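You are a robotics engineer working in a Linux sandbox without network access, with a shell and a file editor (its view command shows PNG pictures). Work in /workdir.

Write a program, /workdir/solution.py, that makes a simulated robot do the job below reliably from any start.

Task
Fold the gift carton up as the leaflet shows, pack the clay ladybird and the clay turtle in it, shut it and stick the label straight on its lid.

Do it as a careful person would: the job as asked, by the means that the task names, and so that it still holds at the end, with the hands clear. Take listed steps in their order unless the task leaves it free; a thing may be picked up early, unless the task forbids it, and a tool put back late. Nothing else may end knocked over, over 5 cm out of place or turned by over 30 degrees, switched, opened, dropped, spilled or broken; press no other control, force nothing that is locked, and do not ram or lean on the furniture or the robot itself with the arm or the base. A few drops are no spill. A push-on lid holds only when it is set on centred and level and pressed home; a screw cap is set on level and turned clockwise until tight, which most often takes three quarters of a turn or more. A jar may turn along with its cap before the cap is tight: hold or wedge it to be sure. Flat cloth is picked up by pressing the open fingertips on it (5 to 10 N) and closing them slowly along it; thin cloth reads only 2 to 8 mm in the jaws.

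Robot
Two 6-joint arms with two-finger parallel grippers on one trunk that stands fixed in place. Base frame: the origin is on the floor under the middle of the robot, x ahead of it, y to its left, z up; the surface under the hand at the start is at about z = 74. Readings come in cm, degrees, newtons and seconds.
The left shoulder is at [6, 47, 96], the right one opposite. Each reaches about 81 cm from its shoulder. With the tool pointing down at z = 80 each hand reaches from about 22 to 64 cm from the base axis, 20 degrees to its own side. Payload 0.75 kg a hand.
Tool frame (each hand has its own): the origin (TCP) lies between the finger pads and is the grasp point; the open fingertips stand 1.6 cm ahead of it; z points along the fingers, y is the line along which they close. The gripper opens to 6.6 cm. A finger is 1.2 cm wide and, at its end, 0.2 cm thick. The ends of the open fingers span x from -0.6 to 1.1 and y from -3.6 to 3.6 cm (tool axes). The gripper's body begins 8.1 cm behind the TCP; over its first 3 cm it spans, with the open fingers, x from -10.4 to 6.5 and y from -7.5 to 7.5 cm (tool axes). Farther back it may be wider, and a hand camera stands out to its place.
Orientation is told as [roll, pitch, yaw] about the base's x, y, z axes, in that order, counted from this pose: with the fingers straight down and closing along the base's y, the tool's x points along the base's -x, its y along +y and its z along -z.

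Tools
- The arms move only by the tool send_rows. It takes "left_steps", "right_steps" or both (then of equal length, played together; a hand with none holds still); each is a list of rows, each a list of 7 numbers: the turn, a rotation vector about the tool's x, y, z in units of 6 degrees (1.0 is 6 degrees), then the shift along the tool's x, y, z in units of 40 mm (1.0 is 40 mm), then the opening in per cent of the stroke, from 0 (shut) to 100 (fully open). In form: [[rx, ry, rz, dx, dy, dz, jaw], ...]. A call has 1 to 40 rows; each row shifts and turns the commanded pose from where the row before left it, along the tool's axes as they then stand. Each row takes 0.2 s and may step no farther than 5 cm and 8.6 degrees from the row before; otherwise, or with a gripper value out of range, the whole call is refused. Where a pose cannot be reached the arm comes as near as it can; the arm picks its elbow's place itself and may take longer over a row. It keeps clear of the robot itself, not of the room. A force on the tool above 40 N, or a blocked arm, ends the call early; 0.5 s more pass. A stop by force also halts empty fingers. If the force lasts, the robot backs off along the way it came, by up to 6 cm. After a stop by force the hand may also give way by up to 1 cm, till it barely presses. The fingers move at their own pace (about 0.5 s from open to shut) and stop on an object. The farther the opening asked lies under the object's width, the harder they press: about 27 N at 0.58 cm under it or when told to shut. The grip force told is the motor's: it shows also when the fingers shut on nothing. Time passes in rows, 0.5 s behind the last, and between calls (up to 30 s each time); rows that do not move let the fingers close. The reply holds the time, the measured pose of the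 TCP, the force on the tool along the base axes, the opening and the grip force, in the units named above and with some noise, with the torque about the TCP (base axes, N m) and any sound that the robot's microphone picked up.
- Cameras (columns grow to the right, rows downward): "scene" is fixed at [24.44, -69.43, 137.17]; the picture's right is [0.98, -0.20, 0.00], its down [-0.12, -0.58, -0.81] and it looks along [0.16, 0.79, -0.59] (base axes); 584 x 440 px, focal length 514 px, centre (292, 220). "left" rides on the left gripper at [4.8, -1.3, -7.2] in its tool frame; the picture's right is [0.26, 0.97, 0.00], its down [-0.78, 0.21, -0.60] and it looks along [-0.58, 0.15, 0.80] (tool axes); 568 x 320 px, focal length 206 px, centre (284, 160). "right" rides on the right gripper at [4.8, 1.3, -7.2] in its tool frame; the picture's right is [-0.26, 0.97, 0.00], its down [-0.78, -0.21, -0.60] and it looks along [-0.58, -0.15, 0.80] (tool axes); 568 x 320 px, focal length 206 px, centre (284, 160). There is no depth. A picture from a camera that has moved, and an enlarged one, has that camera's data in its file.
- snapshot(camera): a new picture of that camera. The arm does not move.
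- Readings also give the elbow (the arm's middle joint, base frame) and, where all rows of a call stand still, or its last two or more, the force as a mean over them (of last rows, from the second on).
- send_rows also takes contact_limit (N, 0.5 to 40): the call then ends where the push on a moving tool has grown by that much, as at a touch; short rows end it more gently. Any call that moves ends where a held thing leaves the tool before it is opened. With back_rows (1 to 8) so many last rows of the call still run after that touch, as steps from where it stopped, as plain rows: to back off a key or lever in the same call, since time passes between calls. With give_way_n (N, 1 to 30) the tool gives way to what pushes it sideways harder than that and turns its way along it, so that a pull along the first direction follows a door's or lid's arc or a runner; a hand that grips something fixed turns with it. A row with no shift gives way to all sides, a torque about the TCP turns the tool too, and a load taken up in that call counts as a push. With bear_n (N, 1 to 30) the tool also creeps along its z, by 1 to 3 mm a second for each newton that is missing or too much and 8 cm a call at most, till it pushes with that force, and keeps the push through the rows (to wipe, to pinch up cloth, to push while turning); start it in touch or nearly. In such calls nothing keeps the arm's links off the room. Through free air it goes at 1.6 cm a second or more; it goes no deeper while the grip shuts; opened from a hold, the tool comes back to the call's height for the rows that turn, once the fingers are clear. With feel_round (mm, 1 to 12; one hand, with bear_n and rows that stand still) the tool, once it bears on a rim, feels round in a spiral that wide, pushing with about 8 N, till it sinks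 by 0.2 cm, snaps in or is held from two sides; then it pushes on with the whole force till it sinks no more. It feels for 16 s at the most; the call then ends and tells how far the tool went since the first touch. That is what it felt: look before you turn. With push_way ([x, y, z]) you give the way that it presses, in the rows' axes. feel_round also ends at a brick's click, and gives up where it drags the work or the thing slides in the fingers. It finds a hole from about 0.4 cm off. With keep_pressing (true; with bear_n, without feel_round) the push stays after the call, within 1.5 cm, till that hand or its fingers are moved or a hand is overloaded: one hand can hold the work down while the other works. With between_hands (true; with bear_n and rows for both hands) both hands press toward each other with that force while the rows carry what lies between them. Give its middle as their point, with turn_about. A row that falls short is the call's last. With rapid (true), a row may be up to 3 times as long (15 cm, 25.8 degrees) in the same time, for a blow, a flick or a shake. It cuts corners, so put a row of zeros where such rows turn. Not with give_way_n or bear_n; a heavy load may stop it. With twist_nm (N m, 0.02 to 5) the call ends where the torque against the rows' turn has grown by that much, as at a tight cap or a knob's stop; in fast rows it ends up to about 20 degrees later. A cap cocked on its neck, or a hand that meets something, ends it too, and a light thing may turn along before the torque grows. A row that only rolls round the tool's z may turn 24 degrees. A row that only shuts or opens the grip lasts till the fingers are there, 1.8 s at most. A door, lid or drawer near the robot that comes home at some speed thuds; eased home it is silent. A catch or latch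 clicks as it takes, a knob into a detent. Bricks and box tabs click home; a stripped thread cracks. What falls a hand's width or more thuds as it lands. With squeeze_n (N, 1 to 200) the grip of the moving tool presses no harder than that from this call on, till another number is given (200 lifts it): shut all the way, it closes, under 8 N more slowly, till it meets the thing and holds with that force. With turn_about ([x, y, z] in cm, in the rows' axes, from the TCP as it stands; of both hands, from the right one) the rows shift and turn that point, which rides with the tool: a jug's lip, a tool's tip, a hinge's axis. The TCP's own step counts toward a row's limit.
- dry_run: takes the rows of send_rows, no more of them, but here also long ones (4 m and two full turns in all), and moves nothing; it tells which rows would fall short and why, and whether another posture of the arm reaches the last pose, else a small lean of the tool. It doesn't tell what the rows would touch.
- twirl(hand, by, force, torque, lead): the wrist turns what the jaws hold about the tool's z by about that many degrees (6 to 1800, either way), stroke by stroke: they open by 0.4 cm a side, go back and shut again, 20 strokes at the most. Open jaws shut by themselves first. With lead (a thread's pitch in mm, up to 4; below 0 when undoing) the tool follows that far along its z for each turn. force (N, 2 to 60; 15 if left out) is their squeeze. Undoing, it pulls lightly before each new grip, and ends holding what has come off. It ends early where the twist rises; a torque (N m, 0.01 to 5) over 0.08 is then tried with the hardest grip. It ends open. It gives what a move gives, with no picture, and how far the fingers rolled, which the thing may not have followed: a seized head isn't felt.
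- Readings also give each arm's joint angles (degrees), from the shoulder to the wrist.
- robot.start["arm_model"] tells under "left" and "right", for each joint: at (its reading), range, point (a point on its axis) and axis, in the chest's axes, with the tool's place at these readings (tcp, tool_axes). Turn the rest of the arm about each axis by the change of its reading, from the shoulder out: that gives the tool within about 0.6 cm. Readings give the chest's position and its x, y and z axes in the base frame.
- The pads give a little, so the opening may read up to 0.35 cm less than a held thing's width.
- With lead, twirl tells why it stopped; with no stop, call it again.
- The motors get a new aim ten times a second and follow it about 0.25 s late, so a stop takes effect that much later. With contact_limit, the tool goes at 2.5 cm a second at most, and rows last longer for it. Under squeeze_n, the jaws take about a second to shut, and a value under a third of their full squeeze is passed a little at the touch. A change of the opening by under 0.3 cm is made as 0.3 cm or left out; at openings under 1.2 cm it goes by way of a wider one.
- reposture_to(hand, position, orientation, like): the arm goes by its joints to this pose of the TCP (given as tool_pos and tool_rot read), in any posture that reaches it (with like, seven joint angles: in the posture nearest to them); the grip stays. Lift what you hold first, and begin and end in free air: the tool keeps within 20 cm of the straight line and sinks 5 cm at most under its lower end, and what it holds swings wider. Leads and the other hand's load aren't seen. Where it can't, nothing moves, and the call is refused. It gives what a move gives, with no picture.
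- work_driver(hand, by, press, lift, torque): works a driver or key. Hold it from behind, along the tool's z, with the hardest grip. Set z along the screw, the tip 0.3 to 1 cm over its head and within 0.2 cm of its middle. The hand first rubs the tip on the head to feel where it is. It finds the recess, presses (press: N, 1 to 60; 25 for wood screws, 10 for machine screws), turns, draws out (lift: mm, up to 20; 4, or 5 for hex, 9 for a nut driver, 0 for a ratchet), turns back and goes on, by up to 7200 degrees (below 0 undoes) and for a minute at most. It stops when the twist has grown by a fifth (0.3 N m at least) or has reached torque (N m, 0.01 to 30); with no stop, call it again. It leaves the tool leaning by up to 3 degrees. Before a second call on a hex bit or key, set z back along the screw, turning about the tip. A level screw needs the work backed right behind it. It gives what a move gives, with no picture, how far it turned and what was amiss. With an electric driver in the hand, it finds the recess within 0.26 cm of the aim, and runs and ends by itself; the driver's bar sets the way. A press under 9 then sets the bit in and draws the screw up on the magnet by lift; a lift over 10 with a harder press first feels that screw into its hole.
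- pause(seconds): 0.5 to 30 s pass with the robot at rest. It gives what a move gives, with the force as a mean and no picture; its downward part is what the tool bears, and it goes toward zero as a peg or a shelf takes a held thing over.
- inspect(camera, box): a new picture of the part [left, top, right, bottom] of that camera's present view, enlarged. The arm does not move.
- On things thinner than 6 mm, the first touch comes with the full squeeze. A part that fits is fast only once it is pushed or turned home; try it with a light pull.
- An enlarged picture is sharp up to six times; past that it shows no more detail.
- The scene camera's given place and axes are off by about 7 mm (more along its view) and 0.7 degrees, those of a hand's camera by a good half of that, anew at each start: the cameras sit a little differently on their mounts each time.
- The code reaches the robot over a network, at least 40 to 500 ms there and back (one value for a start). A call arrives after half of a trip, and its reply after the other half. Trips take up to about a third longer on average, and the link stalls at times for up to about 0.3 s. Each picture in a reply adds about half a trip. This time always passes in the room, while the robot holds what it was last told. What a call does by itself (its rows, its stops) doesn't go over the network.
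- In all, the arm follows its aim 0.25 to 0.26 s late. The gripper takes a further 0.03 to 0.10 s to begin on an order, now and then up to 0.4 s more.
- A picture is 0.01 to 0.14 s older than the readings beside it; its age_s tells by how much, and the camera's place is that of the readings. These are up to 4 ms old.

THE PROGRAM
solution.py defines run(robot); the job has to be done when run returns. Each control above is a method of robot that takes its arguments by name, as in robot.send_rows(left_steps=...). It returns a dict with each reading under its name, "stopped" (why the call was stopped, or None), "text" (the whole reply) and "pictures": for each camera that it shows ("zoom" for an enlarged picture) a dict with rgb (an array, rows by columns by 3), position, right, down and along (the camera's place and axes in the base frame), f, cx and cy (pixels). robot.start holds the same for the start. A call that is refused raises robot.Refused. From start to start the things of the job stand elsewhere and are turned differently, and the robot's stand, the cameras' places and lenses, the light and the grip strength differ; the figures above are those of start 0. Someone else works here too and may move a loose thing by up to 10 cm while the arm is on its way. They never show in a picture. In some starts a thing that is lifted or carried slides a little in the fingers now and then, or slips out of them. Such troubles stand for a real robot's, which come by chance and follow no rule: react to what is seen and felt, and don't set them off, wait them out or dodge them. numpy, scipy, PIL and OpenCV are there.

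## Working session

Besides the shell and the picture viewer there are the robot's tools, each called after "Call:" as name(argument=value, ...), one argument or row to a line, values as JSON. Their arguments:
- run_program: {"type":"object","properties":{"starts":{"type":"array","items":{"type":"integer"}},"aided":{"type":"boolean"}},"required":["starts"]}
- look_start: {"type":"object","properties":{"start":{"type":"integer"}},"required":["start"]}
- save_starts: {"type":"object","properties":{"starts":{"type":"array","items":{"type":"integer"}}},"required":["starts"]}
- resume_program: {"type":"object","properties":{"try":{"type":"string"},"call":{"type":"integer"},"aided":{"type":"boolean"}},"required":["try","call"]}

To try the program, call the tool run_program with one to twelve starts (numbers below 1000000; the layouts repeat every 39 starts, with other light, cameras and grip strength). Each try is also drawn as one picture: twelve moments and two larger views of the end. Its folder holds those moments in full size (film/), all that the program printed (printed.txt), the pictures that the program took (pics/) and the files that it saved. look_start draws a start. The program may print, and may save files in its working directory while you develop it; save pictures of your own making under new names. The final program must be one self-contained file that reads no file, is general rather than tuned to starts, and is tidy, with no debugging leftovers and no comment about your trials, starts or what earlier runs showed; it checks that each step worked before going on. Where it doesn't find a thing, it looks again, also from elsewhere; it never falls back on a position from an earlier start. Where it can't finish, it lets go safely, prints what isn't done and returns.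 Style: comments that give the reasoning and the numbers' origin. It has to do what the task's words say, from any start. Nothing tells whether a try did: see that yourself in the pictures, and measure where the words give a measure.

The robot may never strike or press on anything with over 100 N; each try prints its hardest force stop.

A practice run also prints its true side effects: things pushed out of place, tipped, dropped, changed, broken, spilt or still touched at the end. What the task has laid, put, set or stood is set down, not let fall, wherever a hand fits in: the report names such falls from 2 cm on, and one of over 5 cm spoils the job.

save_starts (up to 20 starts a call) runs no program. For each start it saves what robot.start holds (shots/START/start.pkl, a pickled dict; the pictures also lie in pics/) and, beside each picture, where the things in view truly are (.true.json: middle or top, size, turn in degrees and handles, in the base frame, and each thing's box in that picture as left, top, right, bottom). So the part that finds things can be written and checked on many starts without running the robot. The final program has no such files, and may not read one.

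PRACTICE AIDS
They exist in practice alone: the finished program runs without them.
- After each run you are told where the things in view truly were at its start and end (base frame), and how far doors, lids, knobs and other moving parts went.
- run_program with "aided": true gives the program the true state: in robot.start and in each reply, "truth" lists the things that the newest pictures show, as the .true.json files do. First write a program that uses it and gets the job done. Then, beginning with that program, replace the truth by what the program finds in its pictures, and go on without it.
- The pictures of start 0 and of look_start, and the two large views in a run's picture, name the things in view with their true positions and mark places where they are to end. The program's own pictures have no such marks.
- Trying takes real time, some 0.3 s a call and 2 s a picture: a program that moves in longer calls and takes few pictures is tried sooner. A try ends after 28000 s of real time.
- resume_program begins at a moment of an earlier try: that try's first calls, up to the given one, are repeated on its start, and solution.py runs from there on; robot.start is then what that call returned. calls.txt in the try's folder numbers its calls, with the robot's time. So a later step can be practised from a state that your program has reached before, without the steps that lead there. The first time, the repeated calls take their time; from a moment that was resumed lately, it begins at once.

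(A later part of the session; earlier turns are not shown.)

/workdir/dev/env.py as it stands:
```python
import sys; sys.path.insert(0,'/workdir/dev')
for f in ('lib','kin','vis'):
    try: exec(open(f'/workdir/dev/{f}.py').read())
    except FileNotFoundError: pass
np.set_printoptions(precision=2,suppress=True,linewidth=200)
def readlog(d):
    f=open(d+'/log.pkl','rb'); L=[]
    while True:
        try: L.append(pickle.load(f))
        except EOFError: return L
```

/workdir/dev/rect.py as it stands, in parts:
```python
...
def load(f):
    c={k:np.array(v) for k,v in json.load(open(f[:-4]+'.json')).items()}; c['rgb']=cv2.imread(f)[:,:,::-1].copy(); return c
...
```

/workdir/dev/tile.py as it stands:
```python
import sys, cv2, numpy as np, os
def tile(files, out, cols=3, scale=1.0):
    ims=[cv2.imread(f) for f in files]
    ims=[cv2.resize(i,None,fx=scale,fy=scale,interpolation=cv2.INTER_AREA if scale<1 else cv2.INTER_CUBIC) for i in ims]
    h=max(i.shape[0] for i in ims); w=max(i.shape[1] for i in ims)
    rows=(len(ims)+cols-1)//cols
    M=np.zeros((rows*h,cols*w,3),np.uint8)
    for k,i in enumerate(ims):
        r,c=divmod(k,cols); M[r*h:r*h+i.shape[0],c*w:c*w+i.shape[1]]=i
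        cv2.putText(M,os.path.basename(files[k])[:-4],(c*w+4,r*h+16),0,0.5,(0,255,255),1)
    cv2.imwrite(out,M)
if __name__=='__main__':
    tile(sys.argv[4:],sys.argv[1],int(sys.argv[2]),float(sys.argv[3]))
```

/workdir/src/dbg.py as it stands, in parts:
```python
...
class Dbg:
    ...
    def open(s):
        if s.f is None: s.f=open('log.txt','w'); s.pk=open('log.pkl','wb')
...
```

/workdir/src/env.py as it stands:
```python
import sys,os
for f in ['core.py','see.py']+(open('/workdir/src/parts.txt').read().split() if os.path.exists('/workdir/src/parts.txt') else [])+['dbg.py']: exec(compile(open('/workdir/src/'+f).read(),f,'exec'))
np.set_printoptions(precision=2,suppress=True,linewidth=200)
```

```bash
cd /workdir/src; cat x8.py; echo ------; sed -n '/^def run/,$p' x11.py; echo -----; sed -n '/^def close_side/,$p' x14.py; echo -----; sed -n '/^def run/,$p' x15.py; echo ----; sed -n '/^def run/,$p' x16.py; tail -5 ../runs/047_start3/calls.txt; tail -8 ../runs/047_start3/log.txt; cat geo.py dry.py
```

```text
def grip(K,hand,wall,gap=0,out=0,psi=36,cam=1,push=(0,0,0),r=4.3):
    s=SIDE[hand]; d=PANELS[wall].out; u=K.place(wall)[0]@d
    b=cos(psi)*vec(0,s,0)+sin(psi)*u
    return tag(K.frame.pose(K.spot(wall,d[0]*(4.9+r),s*6.5)+out*b,tool(b,cam=cam*u),gap,push),K)
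def run(robot):
    H,F=resume(robot,'008_start3',24); K=Carton(F)
    hp=(1.5,1); A=H.arms['left']; P=F.point((*hp,0)); far=np.linalg.norm((P-A.shoulder)[:2])
    Rh=aim(A.heading_to(P),np.interp(far,(40,62),(8,28)),-90)
    R=aim(72,60,90); G=6.6; dn=(0,0,-1)
    def edge(a,push,out=0,down=0,t=0,X=7.8):
        k=K.folded({'right back ear':a}); return finger(F,k.spot('right back ear',X,-12.6-out,0.03),R,G,dn,(0,push*cos(a)+t*sin(a),-push*sin(a)-down+t*cos(a)))
    H.swing({'right':edge(0,0,1).shifted(8*UP),'left':F.pose((*hp,5),Rh)},cocked=['right'])
    H.move({'right':edge(0,0,1).shifted(1.5*UP),'left':F.pose((*hp,1.5),Rh)}); DBG.state('pre'); H.settle(*HANDS); DBG.log(H.arms['right'].bias)
    H.move({'left':[F.pose((*hp,.4),Rh),F.pose((*hp,.4),Rh,0,(0,0,-24))]},speed=3)
    H.look('right'); H.look('scene'); DBG.state('held')
    push=7
    H.move({'right':[edge(0,0,.6,0),edge(0,0,0,1),edge(0,push,0,2)],'left':[H.goal('left')]*2+[F.pose((*hp,.4),Rh,0,(0,-3,-24))]},speed=2); DBG.state('touch')
    for a in (20,40):
        H.move({'right':[edge(a-10,push,t=min(a-10,20)*.1),edge(a,push,t=2)]},speed=2); DBG.state('a%d'%a,'right')
        if H.lag('right')[1]>1.: return
    H.move({'right':[edge(35,2),edge(30,0,.8)],'left':F.pose((*hp,.4),Rh,0,(0,0,-24))},speed=3)
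    K=K.folded({'right back ear':20}); assume(K)
    H.move({'right':[edge(10,0,.8),edge(0,0,.6,1),edge(0,1,-1,0,X=8.5)]},speed=3); DBG.state('under','right')
    Rg=F.R.T@grip(K.folded({'back':62}),'right','back').R; R0=aim(72,62,90)
    def root(a,Y=-7.3,t=0,push=0,X=9.8):
        k=K.folded({'back':a}); part=np.interp(a,(15,62),(0,1))
        return tag(finger(F,k.spot('back',X,Y,0.05-a*.003),R0@rot_vec(part*turn_of(R0.T@Rg)),G,(sin(a),0,-cos(a)),(-t*sin(a),push,t*cos(a))),k)
    H.move({'right':[root(0,-8.9,X=9.5),root(0,push=8)],'left':[H.goal('left'),F.pose((*hp,.4),Rh,0,(0,-4,-24))]},speed=3); DBG.state('wedged','right')
    for AA in ((5,10,15,20),(30,40),(50,62)):
        H.move({'right':[root(a,np.interp(a,(20,62),(-7.3,-6.5)),min(a,20)*.2,8*max(0,1-a/20),np.interp(a,(20,62),(9.8,9.2))) for a in AA],'left':F.pose((*hp,.4),Rh,0,(0,0,-24))},speed=3); DBG.state('w%d'%AA[-1],'right')
    K=K.folded({'back':62,'right back ear':0})
    H.move({'right':grip(K,'right','back')},speed=2,hold=2); DBG.state('gripped','right'); H.look('right')
    H.move({'left':H.goal('left').shifted((0,0,8))}); H.swing({'left':F.pose((0,20,22),aim(-60,50,0),6.6)},cocked=['left']); mark(H,'gripped')
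    def st(back,front,tilt,lift,yaw,X=39): return Carton(Frame(X,F.y,yaw,tilt,lift),{'back':back,'front':front})
    H.move({'right':[grip(k,'right','back') for k in (st(62,0,0,0,0,F.x),st(40,0,-15,4,0,F.x),st(34,0,0,7,0,F.x),st(34,0,8,7,-22))]},speed=4); DBG.state('lifted','right')
    now=[34,0,8,7,-22]; K=st(*now); o=dict(cam=-1,psi=34,r=4.6)
    H.swing({'left':grip(K,'left','front',6.6,8,**o)},cocked=['left']); H.settle('left'); H.look('left')
    H.move({'left':grip(K,'left','front',6.6,0,**o)},speed=5); H.look('left'); H.look('scene')
    H.move({'left':grip(K,'left','front',0,0,**o)},speed=2,hold=2); DBG.state('both'); mark(H,'both')
    def to(*new):
        S=np.linspace(now,new,7)[1:]; now[:]=new
        H.move({'left':[grip(st(*s),'left','front',**o) for s in S],'right':[grip(st(*s),'right','back') for s in S]},speed=4); DBG.state(str(new))
    to(34,80,0,7,-15); to(34,150,-4,7,-5); H.call('pause',seconds=10); true_carton(H); DBG.frame=F
    to(34,75,-4,7,-5); to(90,72,15,3,0); to(150,68,55,2,0); H.call('pause',seconds=10); true_carton(H); DBG.frame=F
    to(88,88,0,2,0); to(88,88,0,0,0); K=st(*now)
    H.move({'left':[grip(K,'left','front',5,x,**o) for x in (0,8)]},speed=4); true_carton(H); DBG.state('free'); mark(H,'walls')
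------
def run(robot):
    H,F=resume(robot,'025_start3',79); K=Carton(F,{'back':80,'front':80}); assume(K)
    def st(back,lift,X): return Carton(Frame(X,F.y,0,0,lift),{'back':back,'front':80})
    H.move({'right':[grip(k,'right','back') for k in (st(72,2,F.x),st(72,2,F.x-5.5),st(80,0,F.x-5.5))]},speed=5); K=st(80,0,F.x-5.5)
    H.move({'right':[grip(K,'right','back',4),grip(K,'right','back',4,4),grip(K,'right','back',4,5).shifted(7*UP)]})
    K=true_carton(H); hold(H,K,'right',2); K=true_carton(H)
    for w in ('front','back'): K=ear(H,K,'left',w)
    let_go(H,'right'); H.swing({'right':rest_pose('right')}); hold(H,K,'left',-1); K=true_carton(H); mark(H,'left ears')
    for w in ('back','front'): K=ear(H,K,'right',w)
    K=true_carton(H); F=K.frame; DBG.state('ears'); mark(H,'ears')
-----
def close_side(H,K,h):
    s=SIDE[h]; o=OTHER[h]; F=K.frame; O,T,I=(h+' '+n for n in('outer','rim','inner')); first=K.angles[o+' outer']<45
    def flap(a,phi): rim=min(max(phi-10,phi/2),82); return K.folded({O:a,T:rim,I:phi-rim})
    def under(a,phi,lean,r,off):
        k=flap(a,phi); return tag(finger(F,k.spot(I,-2,s*r,off),rot_y(-12-a/9)@aim(-90*s,lean,90*s),4,(0,s,0)),k)
    H.swing({h:under(0,0,52,22.5,6),o:by_ear(K,o,3,6)}); H.settle(o)
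    H.move({o:by_ear(K,o,3)},speed=5); H.jaws(o,0); DBG.state('held',o)
    K=K.folded({o+' back ear':92}); tipped=Carton(Frame(F.x,F.y,F.yaw,16),K.angles).folded({'back':70 if first else 90})
    H.move({o:by_ear(tipped,o),h:under(0,0,52,22.5,.5)},speed=4); H.look(h); DBG.state('tilted')
    H.move({h:tag(under(0,0,52,19,.5),tipped)},speed=4); K=K.folded({'back':91})
    H.move({h:under(10,10,52,18.8,-1),o:[by_ear(K,o),by_ear(K,o,push=12)]},speed=4); DBG.state('down')
    H.move({h:[under(30,15,50,18.6,-.3),under(60,15,45,18.4,-.2),under(85,15,40,18.4,-.2)]},speed=5); DBG.state('raised',h)
    H.move({h:[under(60,0,45,18.4,-.2),under(40,0,48,18.8,-.5),under(40,0,48,23,-.5),under(45,0,45,25,0)]}); DBG.state('free',h)
    def steep(lean): return rot_y(-13)@aim(-90*s,lean,-90*s)
    def at(a,phi,r,gap,lean,off=-.25):
        k=flap(a,phi); return tag(finger(F,k.spot(I,-.8,s*r,off),steep(lean),gap,(0,-s,0)),k)
    def pinch(gap,z,lean,phi): return tag(finger(F,(-.5,s*8.55,z),steep(lean),gap,(0,s,0)),flap(90,phi))
    H.swing({h:at(47,0,23,0,18,-2)}); mark(H,'up')
    H.move({h:[at(47,0,20,0,18,-2.5),at(50,10,19.3,0,18,-1.2),at(70,14,19,0,18,-.5),at(92,20,19,0,18),at(92,45,19,2,18),at(90,70,19,5,15),at(90,90,19.2,6.3,12)]},speed=5); DBG.state('over',h)
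    H.move({h:[at(90,110,19.2,5.8,10),at(90,130,19.2,5,8),pinch(3.2,2,4,155),pinch(2.4,1.1,2,166),pinch(1.5,1.2,5,174)]},speed=4); DBG.state('near',h); mark(H,'near')
    for f in (200,6,3,1.5):
        H.jaws(h,0,f); DBG.state('sq%d %.1f'%(f,H.reply[h+'_finger_force']),h)
        if f==3: H.move({h:F.pose(F.local(H.goal(h).p)-.5*UP,steep(0))},speed=2); DBG.state('drag',h)
    H.jaws(h,3); DBG.state('opened',h)
    H.move({h:H.goal(h).shifted(-8*H.goal(h).R[:,2])}); DBG.state('out',h); K=K.folded({O:90,T:90,I:90,'front':90,'back':90,h+' back ear':90,h+' front ear':90})
    def P(z,push=0): return tag(F.pose((-1.5,s*7.8,z),rot_y(-13)@aim(-90*s,0,180),0,(0,0,-push)),K)
    H.swing({h:P(8.5)}); H.move({h:[P(6.4),P(6.3,20)]},speed=3,hold=2); DBG.state('pressed',h); H.move({h:[P(6.4),P(9)]})
    H.move({o:[by_ear(K,o),by_ear(K,o,3),by_ear(K,o,3,6)],h:P(9).shifted((0,s*6,5))}); DBG.state('done')
    return K
def run(robot):
    H,F=resume(robot,'031_start3',153); K=Carton(F,DBG.extra['angles']); assume(K); DBG.hide='lbe lfe llw'.split()
    H.move({'right':H.goal('right').shifted((0,0,8))}); let_go(H,'left')
    close_side(H,K,'right'); K=true_carton(H); mark(H,'right side'); DBG.hide='rbe rfe llw riw row rwt'.split()
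    if H.clicks or robot is None: close_side(H,K,'left'); K=true_carton(H); mark(H,'left side')
-----
def run(robot):
    H,F=resume(robot,'041_start3',168); K=Carton(F,DBG.extra['angles']).folded({'back':91,'left back ear':92}); assume(flap(K,'right',47,0)); DBG.hide='lbe lfe llw'.split()
    K=roll_over(H,K,'right'); H.move({'right':clamp(K,'right',z=1.7,push=6)})
    H.move({'left':[by_ear(K,'left'),by_ear(K,'left',3),by_ear(K,'left',3,6)]}); DBG.state('alone')
    def nudge(x,z): return F.pose((x,4.5,z),rot_y(-12)@aim(-90,25,90))
    H.move({'left':[nudge(-8,8.5),nudge(-8,4.5)]}); H.move({'left':nudge(-5.3,4.5)},speed=4); DBG.state('nudged'); K=K.folded({'front':90}); assume(K)
    H.move({'left':[nudge(-7,4.5),nudge(-7,9)]}); DBG.state('square')
    high=Carton(Frame(F.x,F.y,F.yaw,0,4.5),K.angles)
    H.swing({'left':under(K,'left',0,0,52,23,7)}); H.move({'right':clamp(high,'right',z=1.7,lean=4),'left':under(K,'left',0,0,52,23,2.2)},speed=5); H.look('left'); H.look('scene'); DBG.state('lifted')
    H.move({'left':tag(under(K,'left',0,0,52,19,2.2),high)},speed=4)
    H.move({'left':under(K,'left',15,10,52,18.8,-1),'right':[clamp(K,'right',z=1.7),clamp(K,'right',z=1.7,push=10)]},speed=4); DBG.state('down')
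    raise_flap(H,K,'left'); K=roll_over(H,K,'left'); mark(H,'both'); latch(H,K,'left')
    H.move({'left':H.goal('left').shifted((0,8,5))}); latch(H,K,'right'); H.move({'right':H.goal('right').shifted((0,-8,5))}); true_carton(H); DBG.state('end'); mark(H,'sides')
----
def run(robot):
    H,F=resume(robot,'042_start3',214); K=Carton(F,{n:90 for n in PANELS if n not in('lid','tuck','left wing','right wing')}); assume(K); DBG.hide='lbe lfe rbe rfe liw riw low row fw bw'.split()
    H.swing({'right':rest_pose('right')}); pack(H,K,'clay ladybird',-2.6); pack(H,K,'clay turtle',2.6); mark(H,'packed')
    anchor(H,K,'right'); K=tuck(H,K,'left'); mark(H,'tuck'); K=wing(H,K,'left'); mark(H,'wing'); true_carton(H); DBG.state('end')
344 808.5 s pause
345 808.7 s snapshot
346 809.2 s snapshot
347 809.8 s snapshot
348 811.2 s pause
332 74 l[-2.57 -0.13 7.23] lag[0.24 -0.12 0.31] F[-1 4 2] g6.59 | lid=61 rlw=102 tf=106 C-1.0,-0.3,0.1 y4 t0
334 p0 l[-2.94 -0.24 6.77] lag[0.17 -0.23 0.52] F[-6 8 5] g6.59 | lid=79 rlw=102 tf=99 C-1.1,-0.3,0.1 y4 t0
335 p10 l[-3.09 -0.02 6.04] lag[0.01 -0.02 -0.21] F[2 -4 12] g6.59 | lid=92 rlw=102 tf=88 C-1.1,-0.1,0.1 y4 t0
336 p22 l[-3.11 0.18 5.91] lag[-0.02 0.18 -0.34] F[-1 -4 17] g6.59 | lid=92 rlw=102 tf=88 C-1.1,-0.1,0.1 y4 t0
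337 off l[-3.16 0.09 8.98] lag[-0.06 0.09 -0.27] F[-0 -1 -7] g6.59 | lid=92 rlw=102 tf=88 C-1.1,-0.1,0.1 y4 t0
340 off l[-3.04 0.10 9.09] lag[0.06 0.10 -0.16] F[-1 -0 -6] g6.59 | lid=92 rlw=102 tf=88 C-1.1,-0.1,0.1 y4 t0
343 shut l[-2.99 8.07 15.50] lag[-0.20 0.07 0.25] F[2 -3 -2] g6.59 | llw=96 lid=92 rlw=102 tf=88 C-1.1,-0.1,0.1 y4 t0
347 MARK shut
# offline clearance checker
from env import *
from scipy.spatial import ConvexHull
import itertools
def box(x,y,z): return np.array(list(itertools.product(x,y,z)),float)
def parts(hand,gap):
    P={}
    for s,n in ((1,'f+'),(-1,'f-')):
        g=gap/2
        P[n]=np.array([(x,s*(g+y),1.6) for x in(-.2,.8) for y in(0,.2)]+[(x,s*(g+y),-4.4) for x in(-2.6,2.9) for y in(.3,2.5)]+[(x,s*(g+y),-8.1) for x in(-2.6,2.9) for y in(.3,2.7)])
    P['rail']=box((-2.6,2.6),(-7.5,7.5),(-8.1,-10))
    yc=-1.3*SIDE[hand]
    P['cam']=box((2.6,6.5),(yc-1,yc+1),(-7.2,-9.2))
    P['d405']=np.r_[box((-10.4,),(-2.1,2.1),(-9.5,)),box((-11,),(-2.1,2.1),(-12,)),box((-2,),(-2.1,2.1),(-11,-14)),box((-6.3,),(-2.1,2.1),(-11,-14))]
    P['wrist']=box((-3,3),(-3,3),(-10,-22))
    return P
def cloud(V,step=.5):
    h=ConvexHull(V); out=[V]
    for s in h.simplices:
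        for a,b in ((0,1),(1,2),(0,2)):
            n=int(np.linalg.norm(V[s[a]]-V[s[b]])/step)+2; out.append(np.linspace(V[s[a]],V[s[b]],n))
    return np.concatenate(out)
def sd(V,pts):
    e=ConvexHull(V).equations; return (pts@e[:,:3].T+e[:,3]).max(1).min()
def panel_cloud(name,step=.4):
    c=PANELS[name].corners; out=[np.linspace(a,b,int(np.linalg.norm(a-b)/step)+2) for a,b in zip(c,np.roll(c,-1,0))]
    g=[(x,y,.15) for x in np.arange(c[:,0].min(),c[:,0].max(),.7) for y in np.arange(c[:,1].min(),c[:,1].max(),.7) if cv2.pointPolygonTest(c[:,:2].astype(np.float32),(x,y),False)>0]
    return np.concatenate(out+[np.array(g).reshape(-1,3)])
PC={n:panel_cloud(n) for n in PANELS}
START=pickle.load(open('/workdir/shots/3/start.pkl','rb')); ARMS={h:Arm(h,START) for h in HANDS}
def world(hand,pose):
    W={n:(V-TIP)@pose.R.T+pose.p for n,V in parts(hand,pose.gap).items()}
    a=ARMS[hand]; q=a.joints_for(pose); up=rot_z(q[0])@rot_y(q[1]); fo=up@rot_y(q[2]); el=a.shoulder+up@UPPER_ARM
    W['fore']=box((-2.5,2.5),(-3,3),(0,30))@fo.T+el
    return W
def room(C0):
    return {'stand':box((0,18),(-70,70),(74,83.3)),'feeder':box((C0[0]+9.2,C0[0]+21),(C0[1]-38,C0[1]-26),(74,82.1)),'label':box((C0[0]+6.7,C0[0]+10),(C0[1]-34.5,C0[1]-29.5),(82,82.2))}
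def check(poses,K,C0=None,lim=1.0):
    W={h:world(h,p) for h,p in poses.items()}; out=[]
    env=room(C0 if C0 is not None else (K.frame.x,K.frame.y))
    pcs={n:K.frame.point(PC[n]@K.place(n)[0].T+K.place(n)[1]) for n in PANELS}
    for h,w in W.items():
        if not ARMS[h].reaches(poses[h]): out.append('%s UNREACH %s'%(h[0],np.round(ARMS[h].joints_for(poses[h]))))
        for n,V in w.items():
            d=V[:,2].min()-BOARD
            if d<lim and n[0]!='f': out.append('%s.%s/board %.1f'%(h[0],n,d))
            cl=cloud(V)
            for m,U in env.items():
                d=min(sd(U,cl),sd(V,cloud(U,1.)))
                if d<lim: out.append('%s.%s/%s %.1f'%(h[0],n,m,d))
            for m,pc in pcs.items():
                d=sd(V,pc)-.15
                if d<(lim if n[:2] not in('f+','f-') else .3): out.append('%s.%s/%s %.1f'%(h[0],n,m,d))
            if h=='left' and 'right' in W:
                for m,U in W['right'].items():
                    if np.linalg.norm(U.mean(0)-V.mean(0))<30:
                        d=min(sd(U,cl),sd(V,cloud(U)))
                        if d<lim+.5: out.append('l.%s/r.%s %.1f'%(n,m,d))
    return out
def draw(poses,K,C0=None,text='',S=9,size=380):
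    ims=[]; F=K.frame
    for A in (np.array([[0,-1,0],[-1,0,0]]),np.array([[0,-1,0],[0,0,-1]]),np.array([[1,0,0],[0,0,-1]])):
        top=A[1,2]==0; im=np.full((size if top else 260,size,3),255,np.uint8)
        pr=lambda P:np.round(F.local(P)@A.T*S+(size/2,size/2+30 if top else 245)).astype(np.int32)
        for m,U in room(C0 if C0 is not None else (F.x,F.y)).items(): cv2.polylines(im,[cv2.convexHull(pr(U))],True,(170,170,170))
        for n,p in PANELS.items():
            R,t=K.place(n); cv2.polylines(im,[pr(F.point(p.corners@R.T+t))],True,(160,60,230),1,cv2.LINE_AA)
        for h,p in poses.items():
            for V in world(h,p).values(): cv2.polylines(im,[cv2.convexHull(pr(V))],True,(200,60,0) if h=='left' else (0,130,0),1,cv2.LINE_AA)
        ims.append(im)
    im=np.vstack(ims); cv2.putText(im,text,(3,14),0,.5,(0,0,0)); im[:,-1]=0; return im
def show(items,C0=None):
    for t,p,K in items: print(t,check(p,K,C0))
    cv2.imwrite('/workdir/dev/v.png',np.hstack([draw(p,K,C0,t) for t,p,K in items[:4]]))
import sys; sys.path.insert(0,'/workdir/src')
import geo,env,traceback
from geo import *
G=dict(env.__dict__); ST={'K':None}; OX,OFF=map(float,sys.argv[2].split(',')); SHOW=[int(a) for a in sys.argv[3:]]; SH=[]
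class Fake:
    start={'text':''}
def fake_resume(robot,run,n):
    L=[d for d in readlog('/workdir/runs/'+run) if d['n']<=n]; H,F=resume(Fake(),run,n); H.reply=L[-1]
    for d in L: DBG.truth.update({t['name'].replace('gift carton ',''):t for t in d.get('truth',[])})
    DBG.now=DBG.truth; K=true_carton(); ST['C0']=[33.5,0]
    for a in H.arms.values(): g=a.goal; a.errors=np.zeros(18); a.joints=a.joints_for(g.shifted((OX,OFF,0) if g.p[2]<95 else (0,0,0)))
    K.frame=Frame(K.frame.x+OX,K.frame.y+OFF,K.frame.yaw); ST['C0']=[33.5+OX,OFF]
    ST['K']=K; ST['n']=0; return H,K.frame
def report(items,H):
    ST['n']+=1; worst={}
    for poses,K in items:
        for h,p in poses.items():
            ARMS[h].joints=H.arms[h].joints.copy(); ARMS[h].joints[4]=-1 if getattr(p,'c',H.arms[h].joints[4]<0) else 1
            q=ARMS[h].joints_for(p)
            if h in ST and abs(q-ST[h]).max()>80: worst[h+'J']='%s JUMP %s'%(h[0],np.round(q))
            ST[h]=q
        if os.environ.get('Q') and (poses,K)==items[-1]: worst['q']=' '.join(str(np.round(ST[h]).astype(int).tolist()) for h in poses)
        for s in check(poses,K,ST['C0'],.7):
            k,_,v=s.rpartition(' ')
            if 'UNREACH' in s:
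                if not getattr(poses['left' if s[0]=='l' else 'right'],'free',0): worst[s[:9]]=s
            elif (k not in worst or float(v)<float(worst[k].split()[-1])) and not('.f' in k[:3] and k[3] in '+-' and ('/floor' in k or (float(v)>-.25 and k.split('/')[1] in PANELS))): worst[k]=s
    if ST['n'] in SHOW: SH.append((str(ST['n']),*items[-1]))
    if worst: print(ST['n'],'L'+'<'.join(str(f.lineno) for f in traceback.extract_stack()[::-1] if f.filename==sys.argv[1]),', '.join(worst.values()))
def setp(H,poses):
    for h,p in poses.items(): a=H.arms[h]; a.joints=a.joints_for(p); a.gap=p.gap; a.push=p.push
def move(H,paths,speed=8,**o):
    paths={h:p if isinstance(p,list) else [p] for h,p in paths.items()}; items=[]
    for i in range(max(map(len,paths.values()))):
        a={h:H.goal(h) for h in HANDS}; b=dict(a); b.update({h:p[min(i,len(p)-1)] for h,p in paths.items()})
        K0=ST['K']; K1=next((p.k for p in b.values() if hasattr(p,'k')),K0)
        n=int(max(np.linalg.norm(a[h].p-b[h].p)/3+np.linalg.norm(turn_of(a[h].R.T@b[h].R))/25 for h in HANDS))+1
        for t in np.arange(1,n+1)/n: items.append(({h:a[h].towards(b[h],t) for h in HANDS},Carton(Frame(*(K0.frame.numbers*(1-t)+t*K1.frame.numbers)),{k:K0.angles[k]*(1-t)+t*K1.angles[k] for k in PANELS})))
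        ST['K']=K1; setp(H,b)
    report(items,H); return True
def turn_joints(H,E,gaps,speed=0,**o):
    items=[]
    for t in np.linspace(0,1,9)[1:]:
        d={h:H.goal(h) for h in HANDS}
        for h in E: a=H.arms[h]; q=a.joints+t*(E[h]-a.joints); d[h]=a.pose_at(q,a.gap+t*(gaps[h]-a.gap)); d[h].c=q[4]<0; d[h].free=t<1
        items.append((d,ST['K']))
    for h in E: a=H.arms[h]; a.joints=E[h]; a.gap=gaps[h]; a.push=np.zeros(3)
    report(items,H); return True
Arm.learn=lambda *a:None; Hands.move=move; Hands.turn_joints=turn_joints; Hands.pose=Hands.goal
for m in ('look','call','settle'): setattr(Hands,m,lambda *a,**k:None)
Hands.jaws=lambda H,h,g,*a:(setattr(H.arms[h],'gap',g),.3)[1]
Dbg.note=lambda s,h,*a:setattr(s,'hands',h); Dbg.state=Dbg.log=Dbg.zoom=lambda *a:None
def tc(H=None): return ST['K']
def assume(k): ST['K']=k
G.update(resume=fake_resume,true_carton=tc,assume=assume)
exec(compile(open('/workdir/src/'+sys.argv[1]).read(),sys.argv[1],'exec'),G); G['run'](None)
if SH: cv2.imwrite('/workdir/dev/v.png',np.hstack([draw(p,K,ST['C0'],t) for t,p,K in SH[:4]]))
```

View /workdir/start0/pics/000_scene.png

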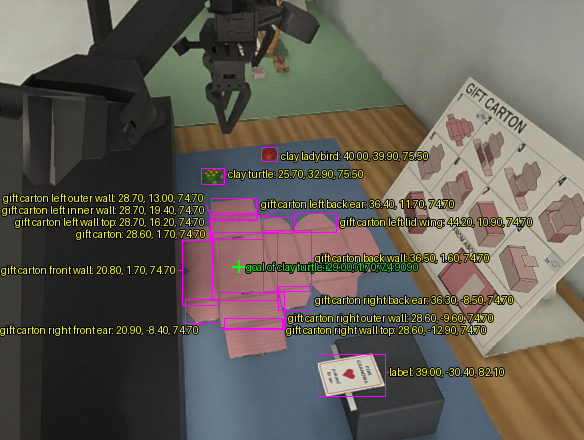

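```bash
cd /workdir && ls shots/3 shots/3/pics && python3 -c "
import json
for t in json.load(open('shots/3/pics/000_scene.true.json')):
    if 'label' in t['name'] or 'feeder' in t['name'] or 'goal' in t['name'] or t['name']=='gift carton' or 'lid' in t['name']: print(t)
" 2>&1 | head -20; ls runs/047_start3 runs/047_start3/film | head -40
```

```text
shots/3:
pics
start.pkl

shots/3/pics:
000_left.json
000_left.png
000_left.true.json
000_right.json
000_right.png
000_right.true.json
000_scene.json
000_scene.png
000_scene.true.json
Traceback (most recent call last):
  File "<string>", line 4, in <module>
    if 'label' in t['name'] or 'feeder' in t['name'] or 'goal' in t['name'] or t['name']=='gift carton' or 'lid' in t['name']: print(t)
                  ~^^^^^^^^
TypeError: string indices must be integers, not 'str'
runs/047_start3:
calls.txt
film
film.png
log.pkl
log.txt
my
pics
printed.txt
solution.py

runs/047_start3/film:
00_560s.png
01_592s.png
02_592s.png
03_626s.png
04_661s.png
05_697s.png
06_697s.png
07_735s.png
08_775s.png
09_809s.png
10_809s.png
11_811s.png
```

```bash
cd /workdir && python3 -c "
import json
d=json.load(open('shots/3/pics/000_scene.true.json')); print(d.keys())
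for k,v in d.items():
    if isinstance(v,list):
        for t in v:
            s=str(t)
            if 'label' in s or 'feeder' in s or 'goal' in s: print(t)
    else: print(k,v)
"; python3 - <<'E'
import cv2,json,numpy as np
ims=[]
for s in (0,3,5,11,18,27):
    d=json.load(open(f'/workdir/shots/{s}/pics/000_scene.true.json'))
    L=[v for v in d.values() if isinstance(v,list)][0]
    t=[t for t in L if t['name']=='label']
    im=cv2.imread(f'/workdir/shots/{s}/pics/000_scene.png')
    if not t: print(s,'no label'); continue
    b=[v for k,v in t[0].items() if 'box' in k][0]
    cx,cy=int((b[0]+b[2])/2),int((b[1]+b[3])/2)
    im=cv2.copyMakeBorder(im,100,100,100,100,cv2.BORDER_CONSTANT)
    ims.append(cv2.resize(im[cy+50:cy+150,cx+30:cx+170],None,fx=3,fy=3,interpolation=cv2.INTER_CUBIC))
while len(ims)<6: ims.append(ims[0]*0)
cv2.imwrite('/workdir/dev/v.png',np.vstack([np.hstack(ims[:3]),np.hstack(ims[3:6])]))
E
```

```text
dict_keys(['time_s', 'things'])
time_s 0.0
{'name': 'label', 'centre': [43.9, -32.0, 82.1], 'size': [5.0, 7.5, 0.0], 'yaw': -90.0, 'tilt': 0, 'foot_top_z': [82.1, 82.2], 'box': [316, 355, 380, 398]}
```

View /workdir/dev/v.png

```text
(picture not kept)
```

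```bash
cd /workdir && python3 -c "
import json
d=json.load(open('shots/3/pics/000_scene.true.json'))
for t in d['things']: print({k:v for k,v in t.items() if k!='box'})
" | cut -c1-220; cd src; python3 - <<'E'
from env import *
L=readlog('/workdir/runs/047_start3')
for d in L[-4:]:
    print(d['n'],d['kind'],[ (t['name'],t.get('centre'),t.get('yaw')) for t in d.get('truth',[]) if 'carton ' not in t['name'] or t['name'].endswith('lid')])
E
```

```text
{'name': 'gift carton', 'centre': [33.5, 0.1, 74.7], 'size': [16.6, 9.8, 0.3], 'yaw': -90.0, 'tilt': 0, 'foot_top_z': [74.6, 74.9]}
{'name': 'clay ladybird', 'centre': [50.1, 21.9, 75.5], 'size': [5.4, 3.8, 1.8], 'yaw': -81.0, 'tilt': 0, 'foot_top_z': [74.6, 76.4]}
{'name': 'gift carton inside', 'top': [33.9, 0.1, 74.9], 'size': [12.2, 7.1], 'yaw': -90.0}
{'name': 'clay turtle', 'centre': [49.0, 34.8, 75.5], 'size': [5.8, 4.2, 1.8], 'yaw': -90.0, 'tilt': 0, 'foot_top_z': [74.6, 76.4]}
{'name': 'label', 'centre': [43.9, -32.0, 82.1], 'size': [5.0, 7.5, 0.0], 'yaw': -90.0, 'tilt': 0, 'foot_top_z': [82.1, 82.2]}
{'name': 'gift carton right outer wall', 'centre': [33.4, -11.2, 74.7], 'moves': 'turns', 'axis': [-1.0, 0.0, 0.0], 'pivot': [33.5, -8.3, 74.7], 'now': 0.0, 'shut_open': [90.0, 0.0]}
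{'name': 'gift carton right wall top', 'centre': [33.4, -14.5, 74.7], 'moves': 'turns', 'axis': [-1.0, 0.0, 0.0], 'pivot': [33.4, -14.2, 74.7], 'now': -0.0, 'shut_open': [90.0, 0.0]}
{'name': 'gift carton right inner wall', 'centre': [33.4, -17.7, 74.7], 'handles': [[33.4, -19.9, 74.7]], 'moves': 'turns', 'axis': [-1.0, 0.0, 0.0], 'pivot': [33.4, -14.8, 74.7], 'now': -0.0, 'shut_open': [90.0, 0.0]}
{'name': 'gift carton right front ear', 'centre': [25.7, -10.0, 74.7], 'handles': [[26.1, -11.6, 74.7]], 'moves': 'turns', 'axis': [-1.0, 0.0, 0.0], 'pivot': [25.5, -7.9, 74.7], 'now': -0.0, 'shut_open': [90.0, 0.0]}
{'name': 'gift carton right back ear', 'centre': [41.1, -10.1, 74.7], 'handles': [[40.8, -11.7, 74.7]], 'moves': 'turns', 'axis': [-1.0, 0.0, 0.0], 'pivot': [41.4, -8.0, 74.7], 'now': 0.0, 'shut_open': [90.0, 0.0]}
{'name': 'gift carton front wall', 'centre': [25.7, 0.1, 74.7], 'moves': 'turns', 'axis': [0.0, 1.0, 0.0], 'pivot': [28.6, 0.1, 74.7], 'now': 0.0, 'shut_open': [90.0, 0.0]}
{'name': 'gift carton back wall', 'centre': [41.4, 0.0, 74.7], 'moves': 'turns', 'axis': [0.0, -1.0, 0.0], 'pivot': [38.4, 0.0, 74.7], 'now': -0.0, 'shut_open': [90.0, 0.0]}
{'name': 'blue craft board', 'centre': [41.0, 0.0, 74.3], 'size': [88.0, 43.0, 0.6], 'yaw': -90.0, 'tilt': 0, 'foot_top_z': [74.0, 74.6]}
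{'name': 'gift carton left inner wall', 'centre': [33.6, 17.8, 74.7], 'handles': [[33.6, 20.0, 74.7]], 'moves': 'turns', 'axis': [1.0, 0.0, 0.0], 'pivot': [33.5, 15.0, 74.7], 'now': -0.0, 'shut_open': [90.0, 0.0]}
{'name': 'gift carton right lid wing', 'centre': [49.0, -9.3, 74.7], 'handles': [[49.9, -11.4, 74.7]], 'moves': 'turns', 'axis': [-1.0, 0.0, 0.0], 'pivot': [48.8, -7.2, 74.7], 'now': 0.0, 'shut_open': [90.0, 0.0]}
{'name': 'gift carton left wall top', 'centre': [33.5, 14.6, 74.7], 'moves': 'turns', 'axis': [1.0, 0.0, 0.0], 'pivot': [33.5, 14.3, 74.7], 'now': -0.0, 'shut_open': [90.0, 0.0]}
344 snapshot [('gift carton', [32.7, 1.8, 74.7], -84.0), ('clay ladybird', [33.4, -0.6, 75.8], 6.0), ('clay turtle', [32.9, 4.5, 75.8], 6.0), ('label', [43.9, -31.9, 82.1], -90.0), ('gift carton lid', [32.7, 1.8, 80.4], None)]
345 snapshot [('gift carton', [32.7, 1.8, 74.7], -84.0), ('clay ladybird', [33.4, -0.6, 75.8], 6.0), ('clay turtle', [32.9, 4.5, 75.8], 6.0), ('label', [43.9, -31.9, 82.1], -90.0), ('gift carton lid', [32.7, 1.8, 80.4], None)]
346 snapshot [('label', [43.9, -31.9, 82.1], -90.0), ('gift carton lid', [32.7, 1.8, 80.4], None), ('blue craft board', [40.9, 0.1, 74.3], -90.0), ('label feeder', [48.4, -32.0, 78.3], -90.0)]
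347 pause [('label', [43.9, -31.9, 82.1], -90.0), ('gift carton lid', [32.7, 1.8, 80.4], None), ('blue craft board', [40.9, 0.1, 74.3], -90.0), ('label feeder', [48.4, -32.0, 78.3], -90.0)]
```

View /workdir/runs/047_start3/film.png

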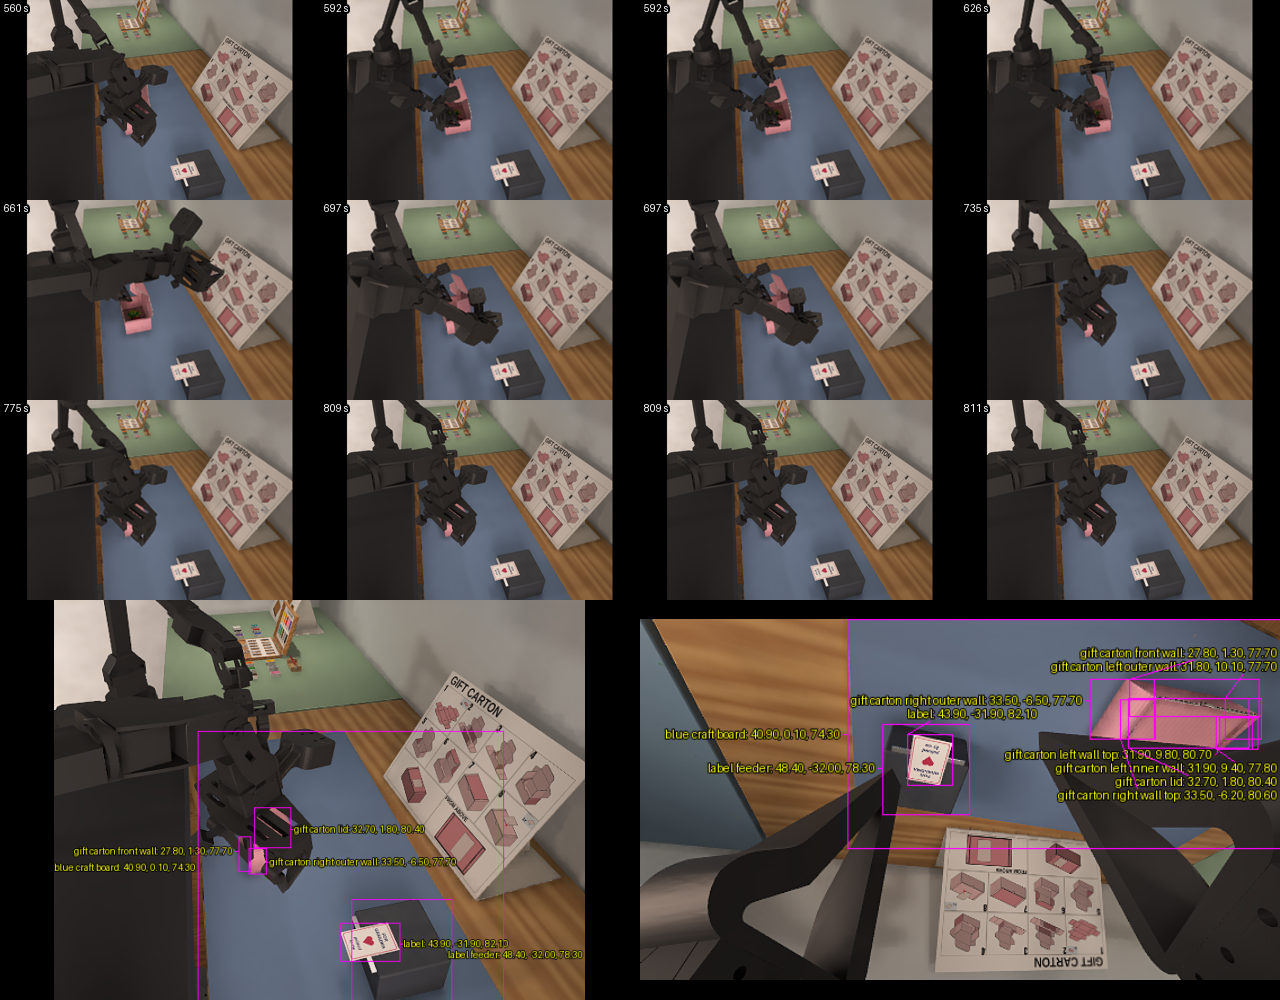

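```bash
cd /workdir && python3 - <<'E'
import cv2,json,numpy as np,glob
ims=[]
for s in range(0,39):
    for c in ('scene','left','right'):
        d=json.load(open(f'/workdir/shots/{s}/pics/000_{c}.true.json'))['things']
        t=[t for t in d if 'leaf' in t['name']]
        if t: print(s,c,t[0]); break
E
ls runs | head -12; ls runs/00[1-4]*/ runs/00[1-4]*/pics | head -60
```

```text
003_start8
004_start8
005_start8
006_start14
007_start22
007_start3
008_start3
009_start3
010_start3
011_start3
012_start3
013_start3
runs/003_start8/:
calls.txt
film
film.png
pics
printed.txt
solution.py

runs/003_start8/pics:
000_left.json
000_left.png
000_right.json
000_right.png
000_scene.json
000_scene.png
001_zoom.json
001_zoom.png
002_zoom.json
002_zoom.png
003_zoom.json
003_zoom.png
004_zoom.json
004_zoom.png
005_zoom.json
005_zoom.png
006_zoom.json
006_zoom.png
007_zoom.json
007_zoom.png
008_zoom.json
008_zoom.png
009_zoom.json
009_zoom.png

runs/004_start8/:
calls.txt
film
film.png
pics
printed.txt
solution.py

runs/004_start8/pics:
000_left.json
000_left.png
000_right.json
000_right.png
000_scene.json
000_scene.png
041_scene.json
041_scene.png
```

```bash
cd /workdir && python3 dev/tile.py dev/v.png 3 0.75 runs/003_start8/pics/00[1-9]_zoom.png
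```

```text
(no output)
```

View /workdir/dev/v.png

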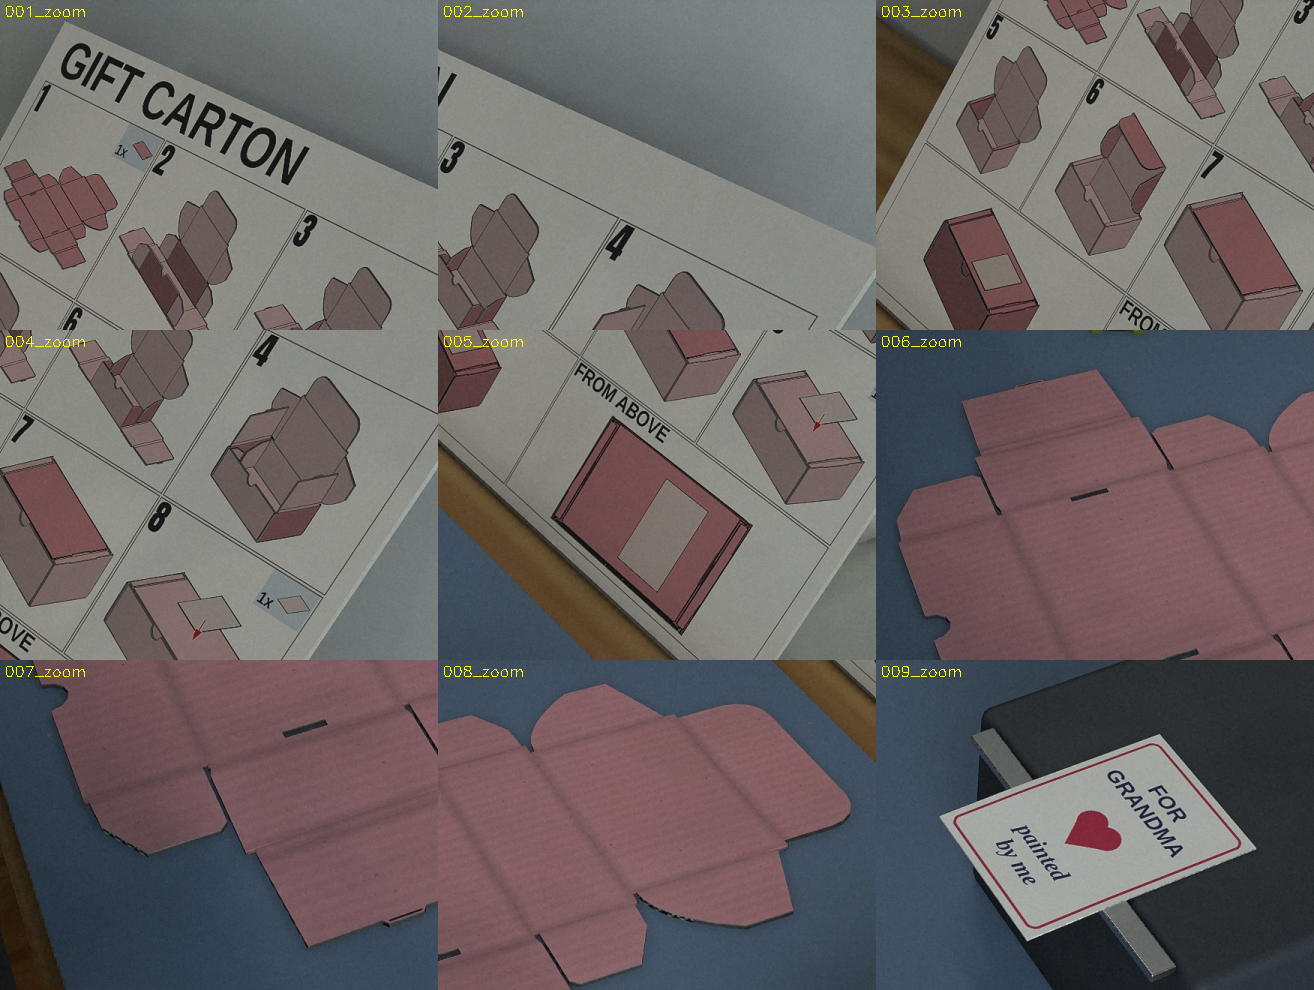

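```bash
cd /workdir && python3 - <<'E'
import cv2,numpy as np
k=1/0.75
P=lambda x,y:((x-438)*k,(y-330)*k)
src=np.float32([P(613,416),P(753,525),P(682,635),P(551,518)]); dst=np.float32([(8.45,5.05),(-8.45,5.05),(-8.45,-5.05),(8.45,-5.05)])
Hm=cv2.getPerspectiveTransform(src,dst)
print(cv2.perspectiveTransform(np.float32([[P(667,479),P(708,512),P(657,593),P(617,558)]]),Hm))
ims=[]
for s in (0,1,2,4,6,7,9,10,13,14,16,19):
    im=cv2.imread(f'/workdir/shots/{s}/pics/000_scene.png'); cv2.putText(im,str(s),(5,30),0,1,(0,255,255),2); ims.append(cv2.resize(im,None,fx=.62,fy=.62,interpolation=cv2.INTER_AREA))
cv2.imwrite('/workdir/dev/v.png',np.vstack([np.hstack(ims[i:i+4]) for i in (0,4,8)]))
E
```

```text
[[[ 0.4609702  3.7242112]
  [-4.452736   3.6950002]
  [-4.4914446 -3.856233 ]
  [ 0.5160868 -3.8668947]]]
```

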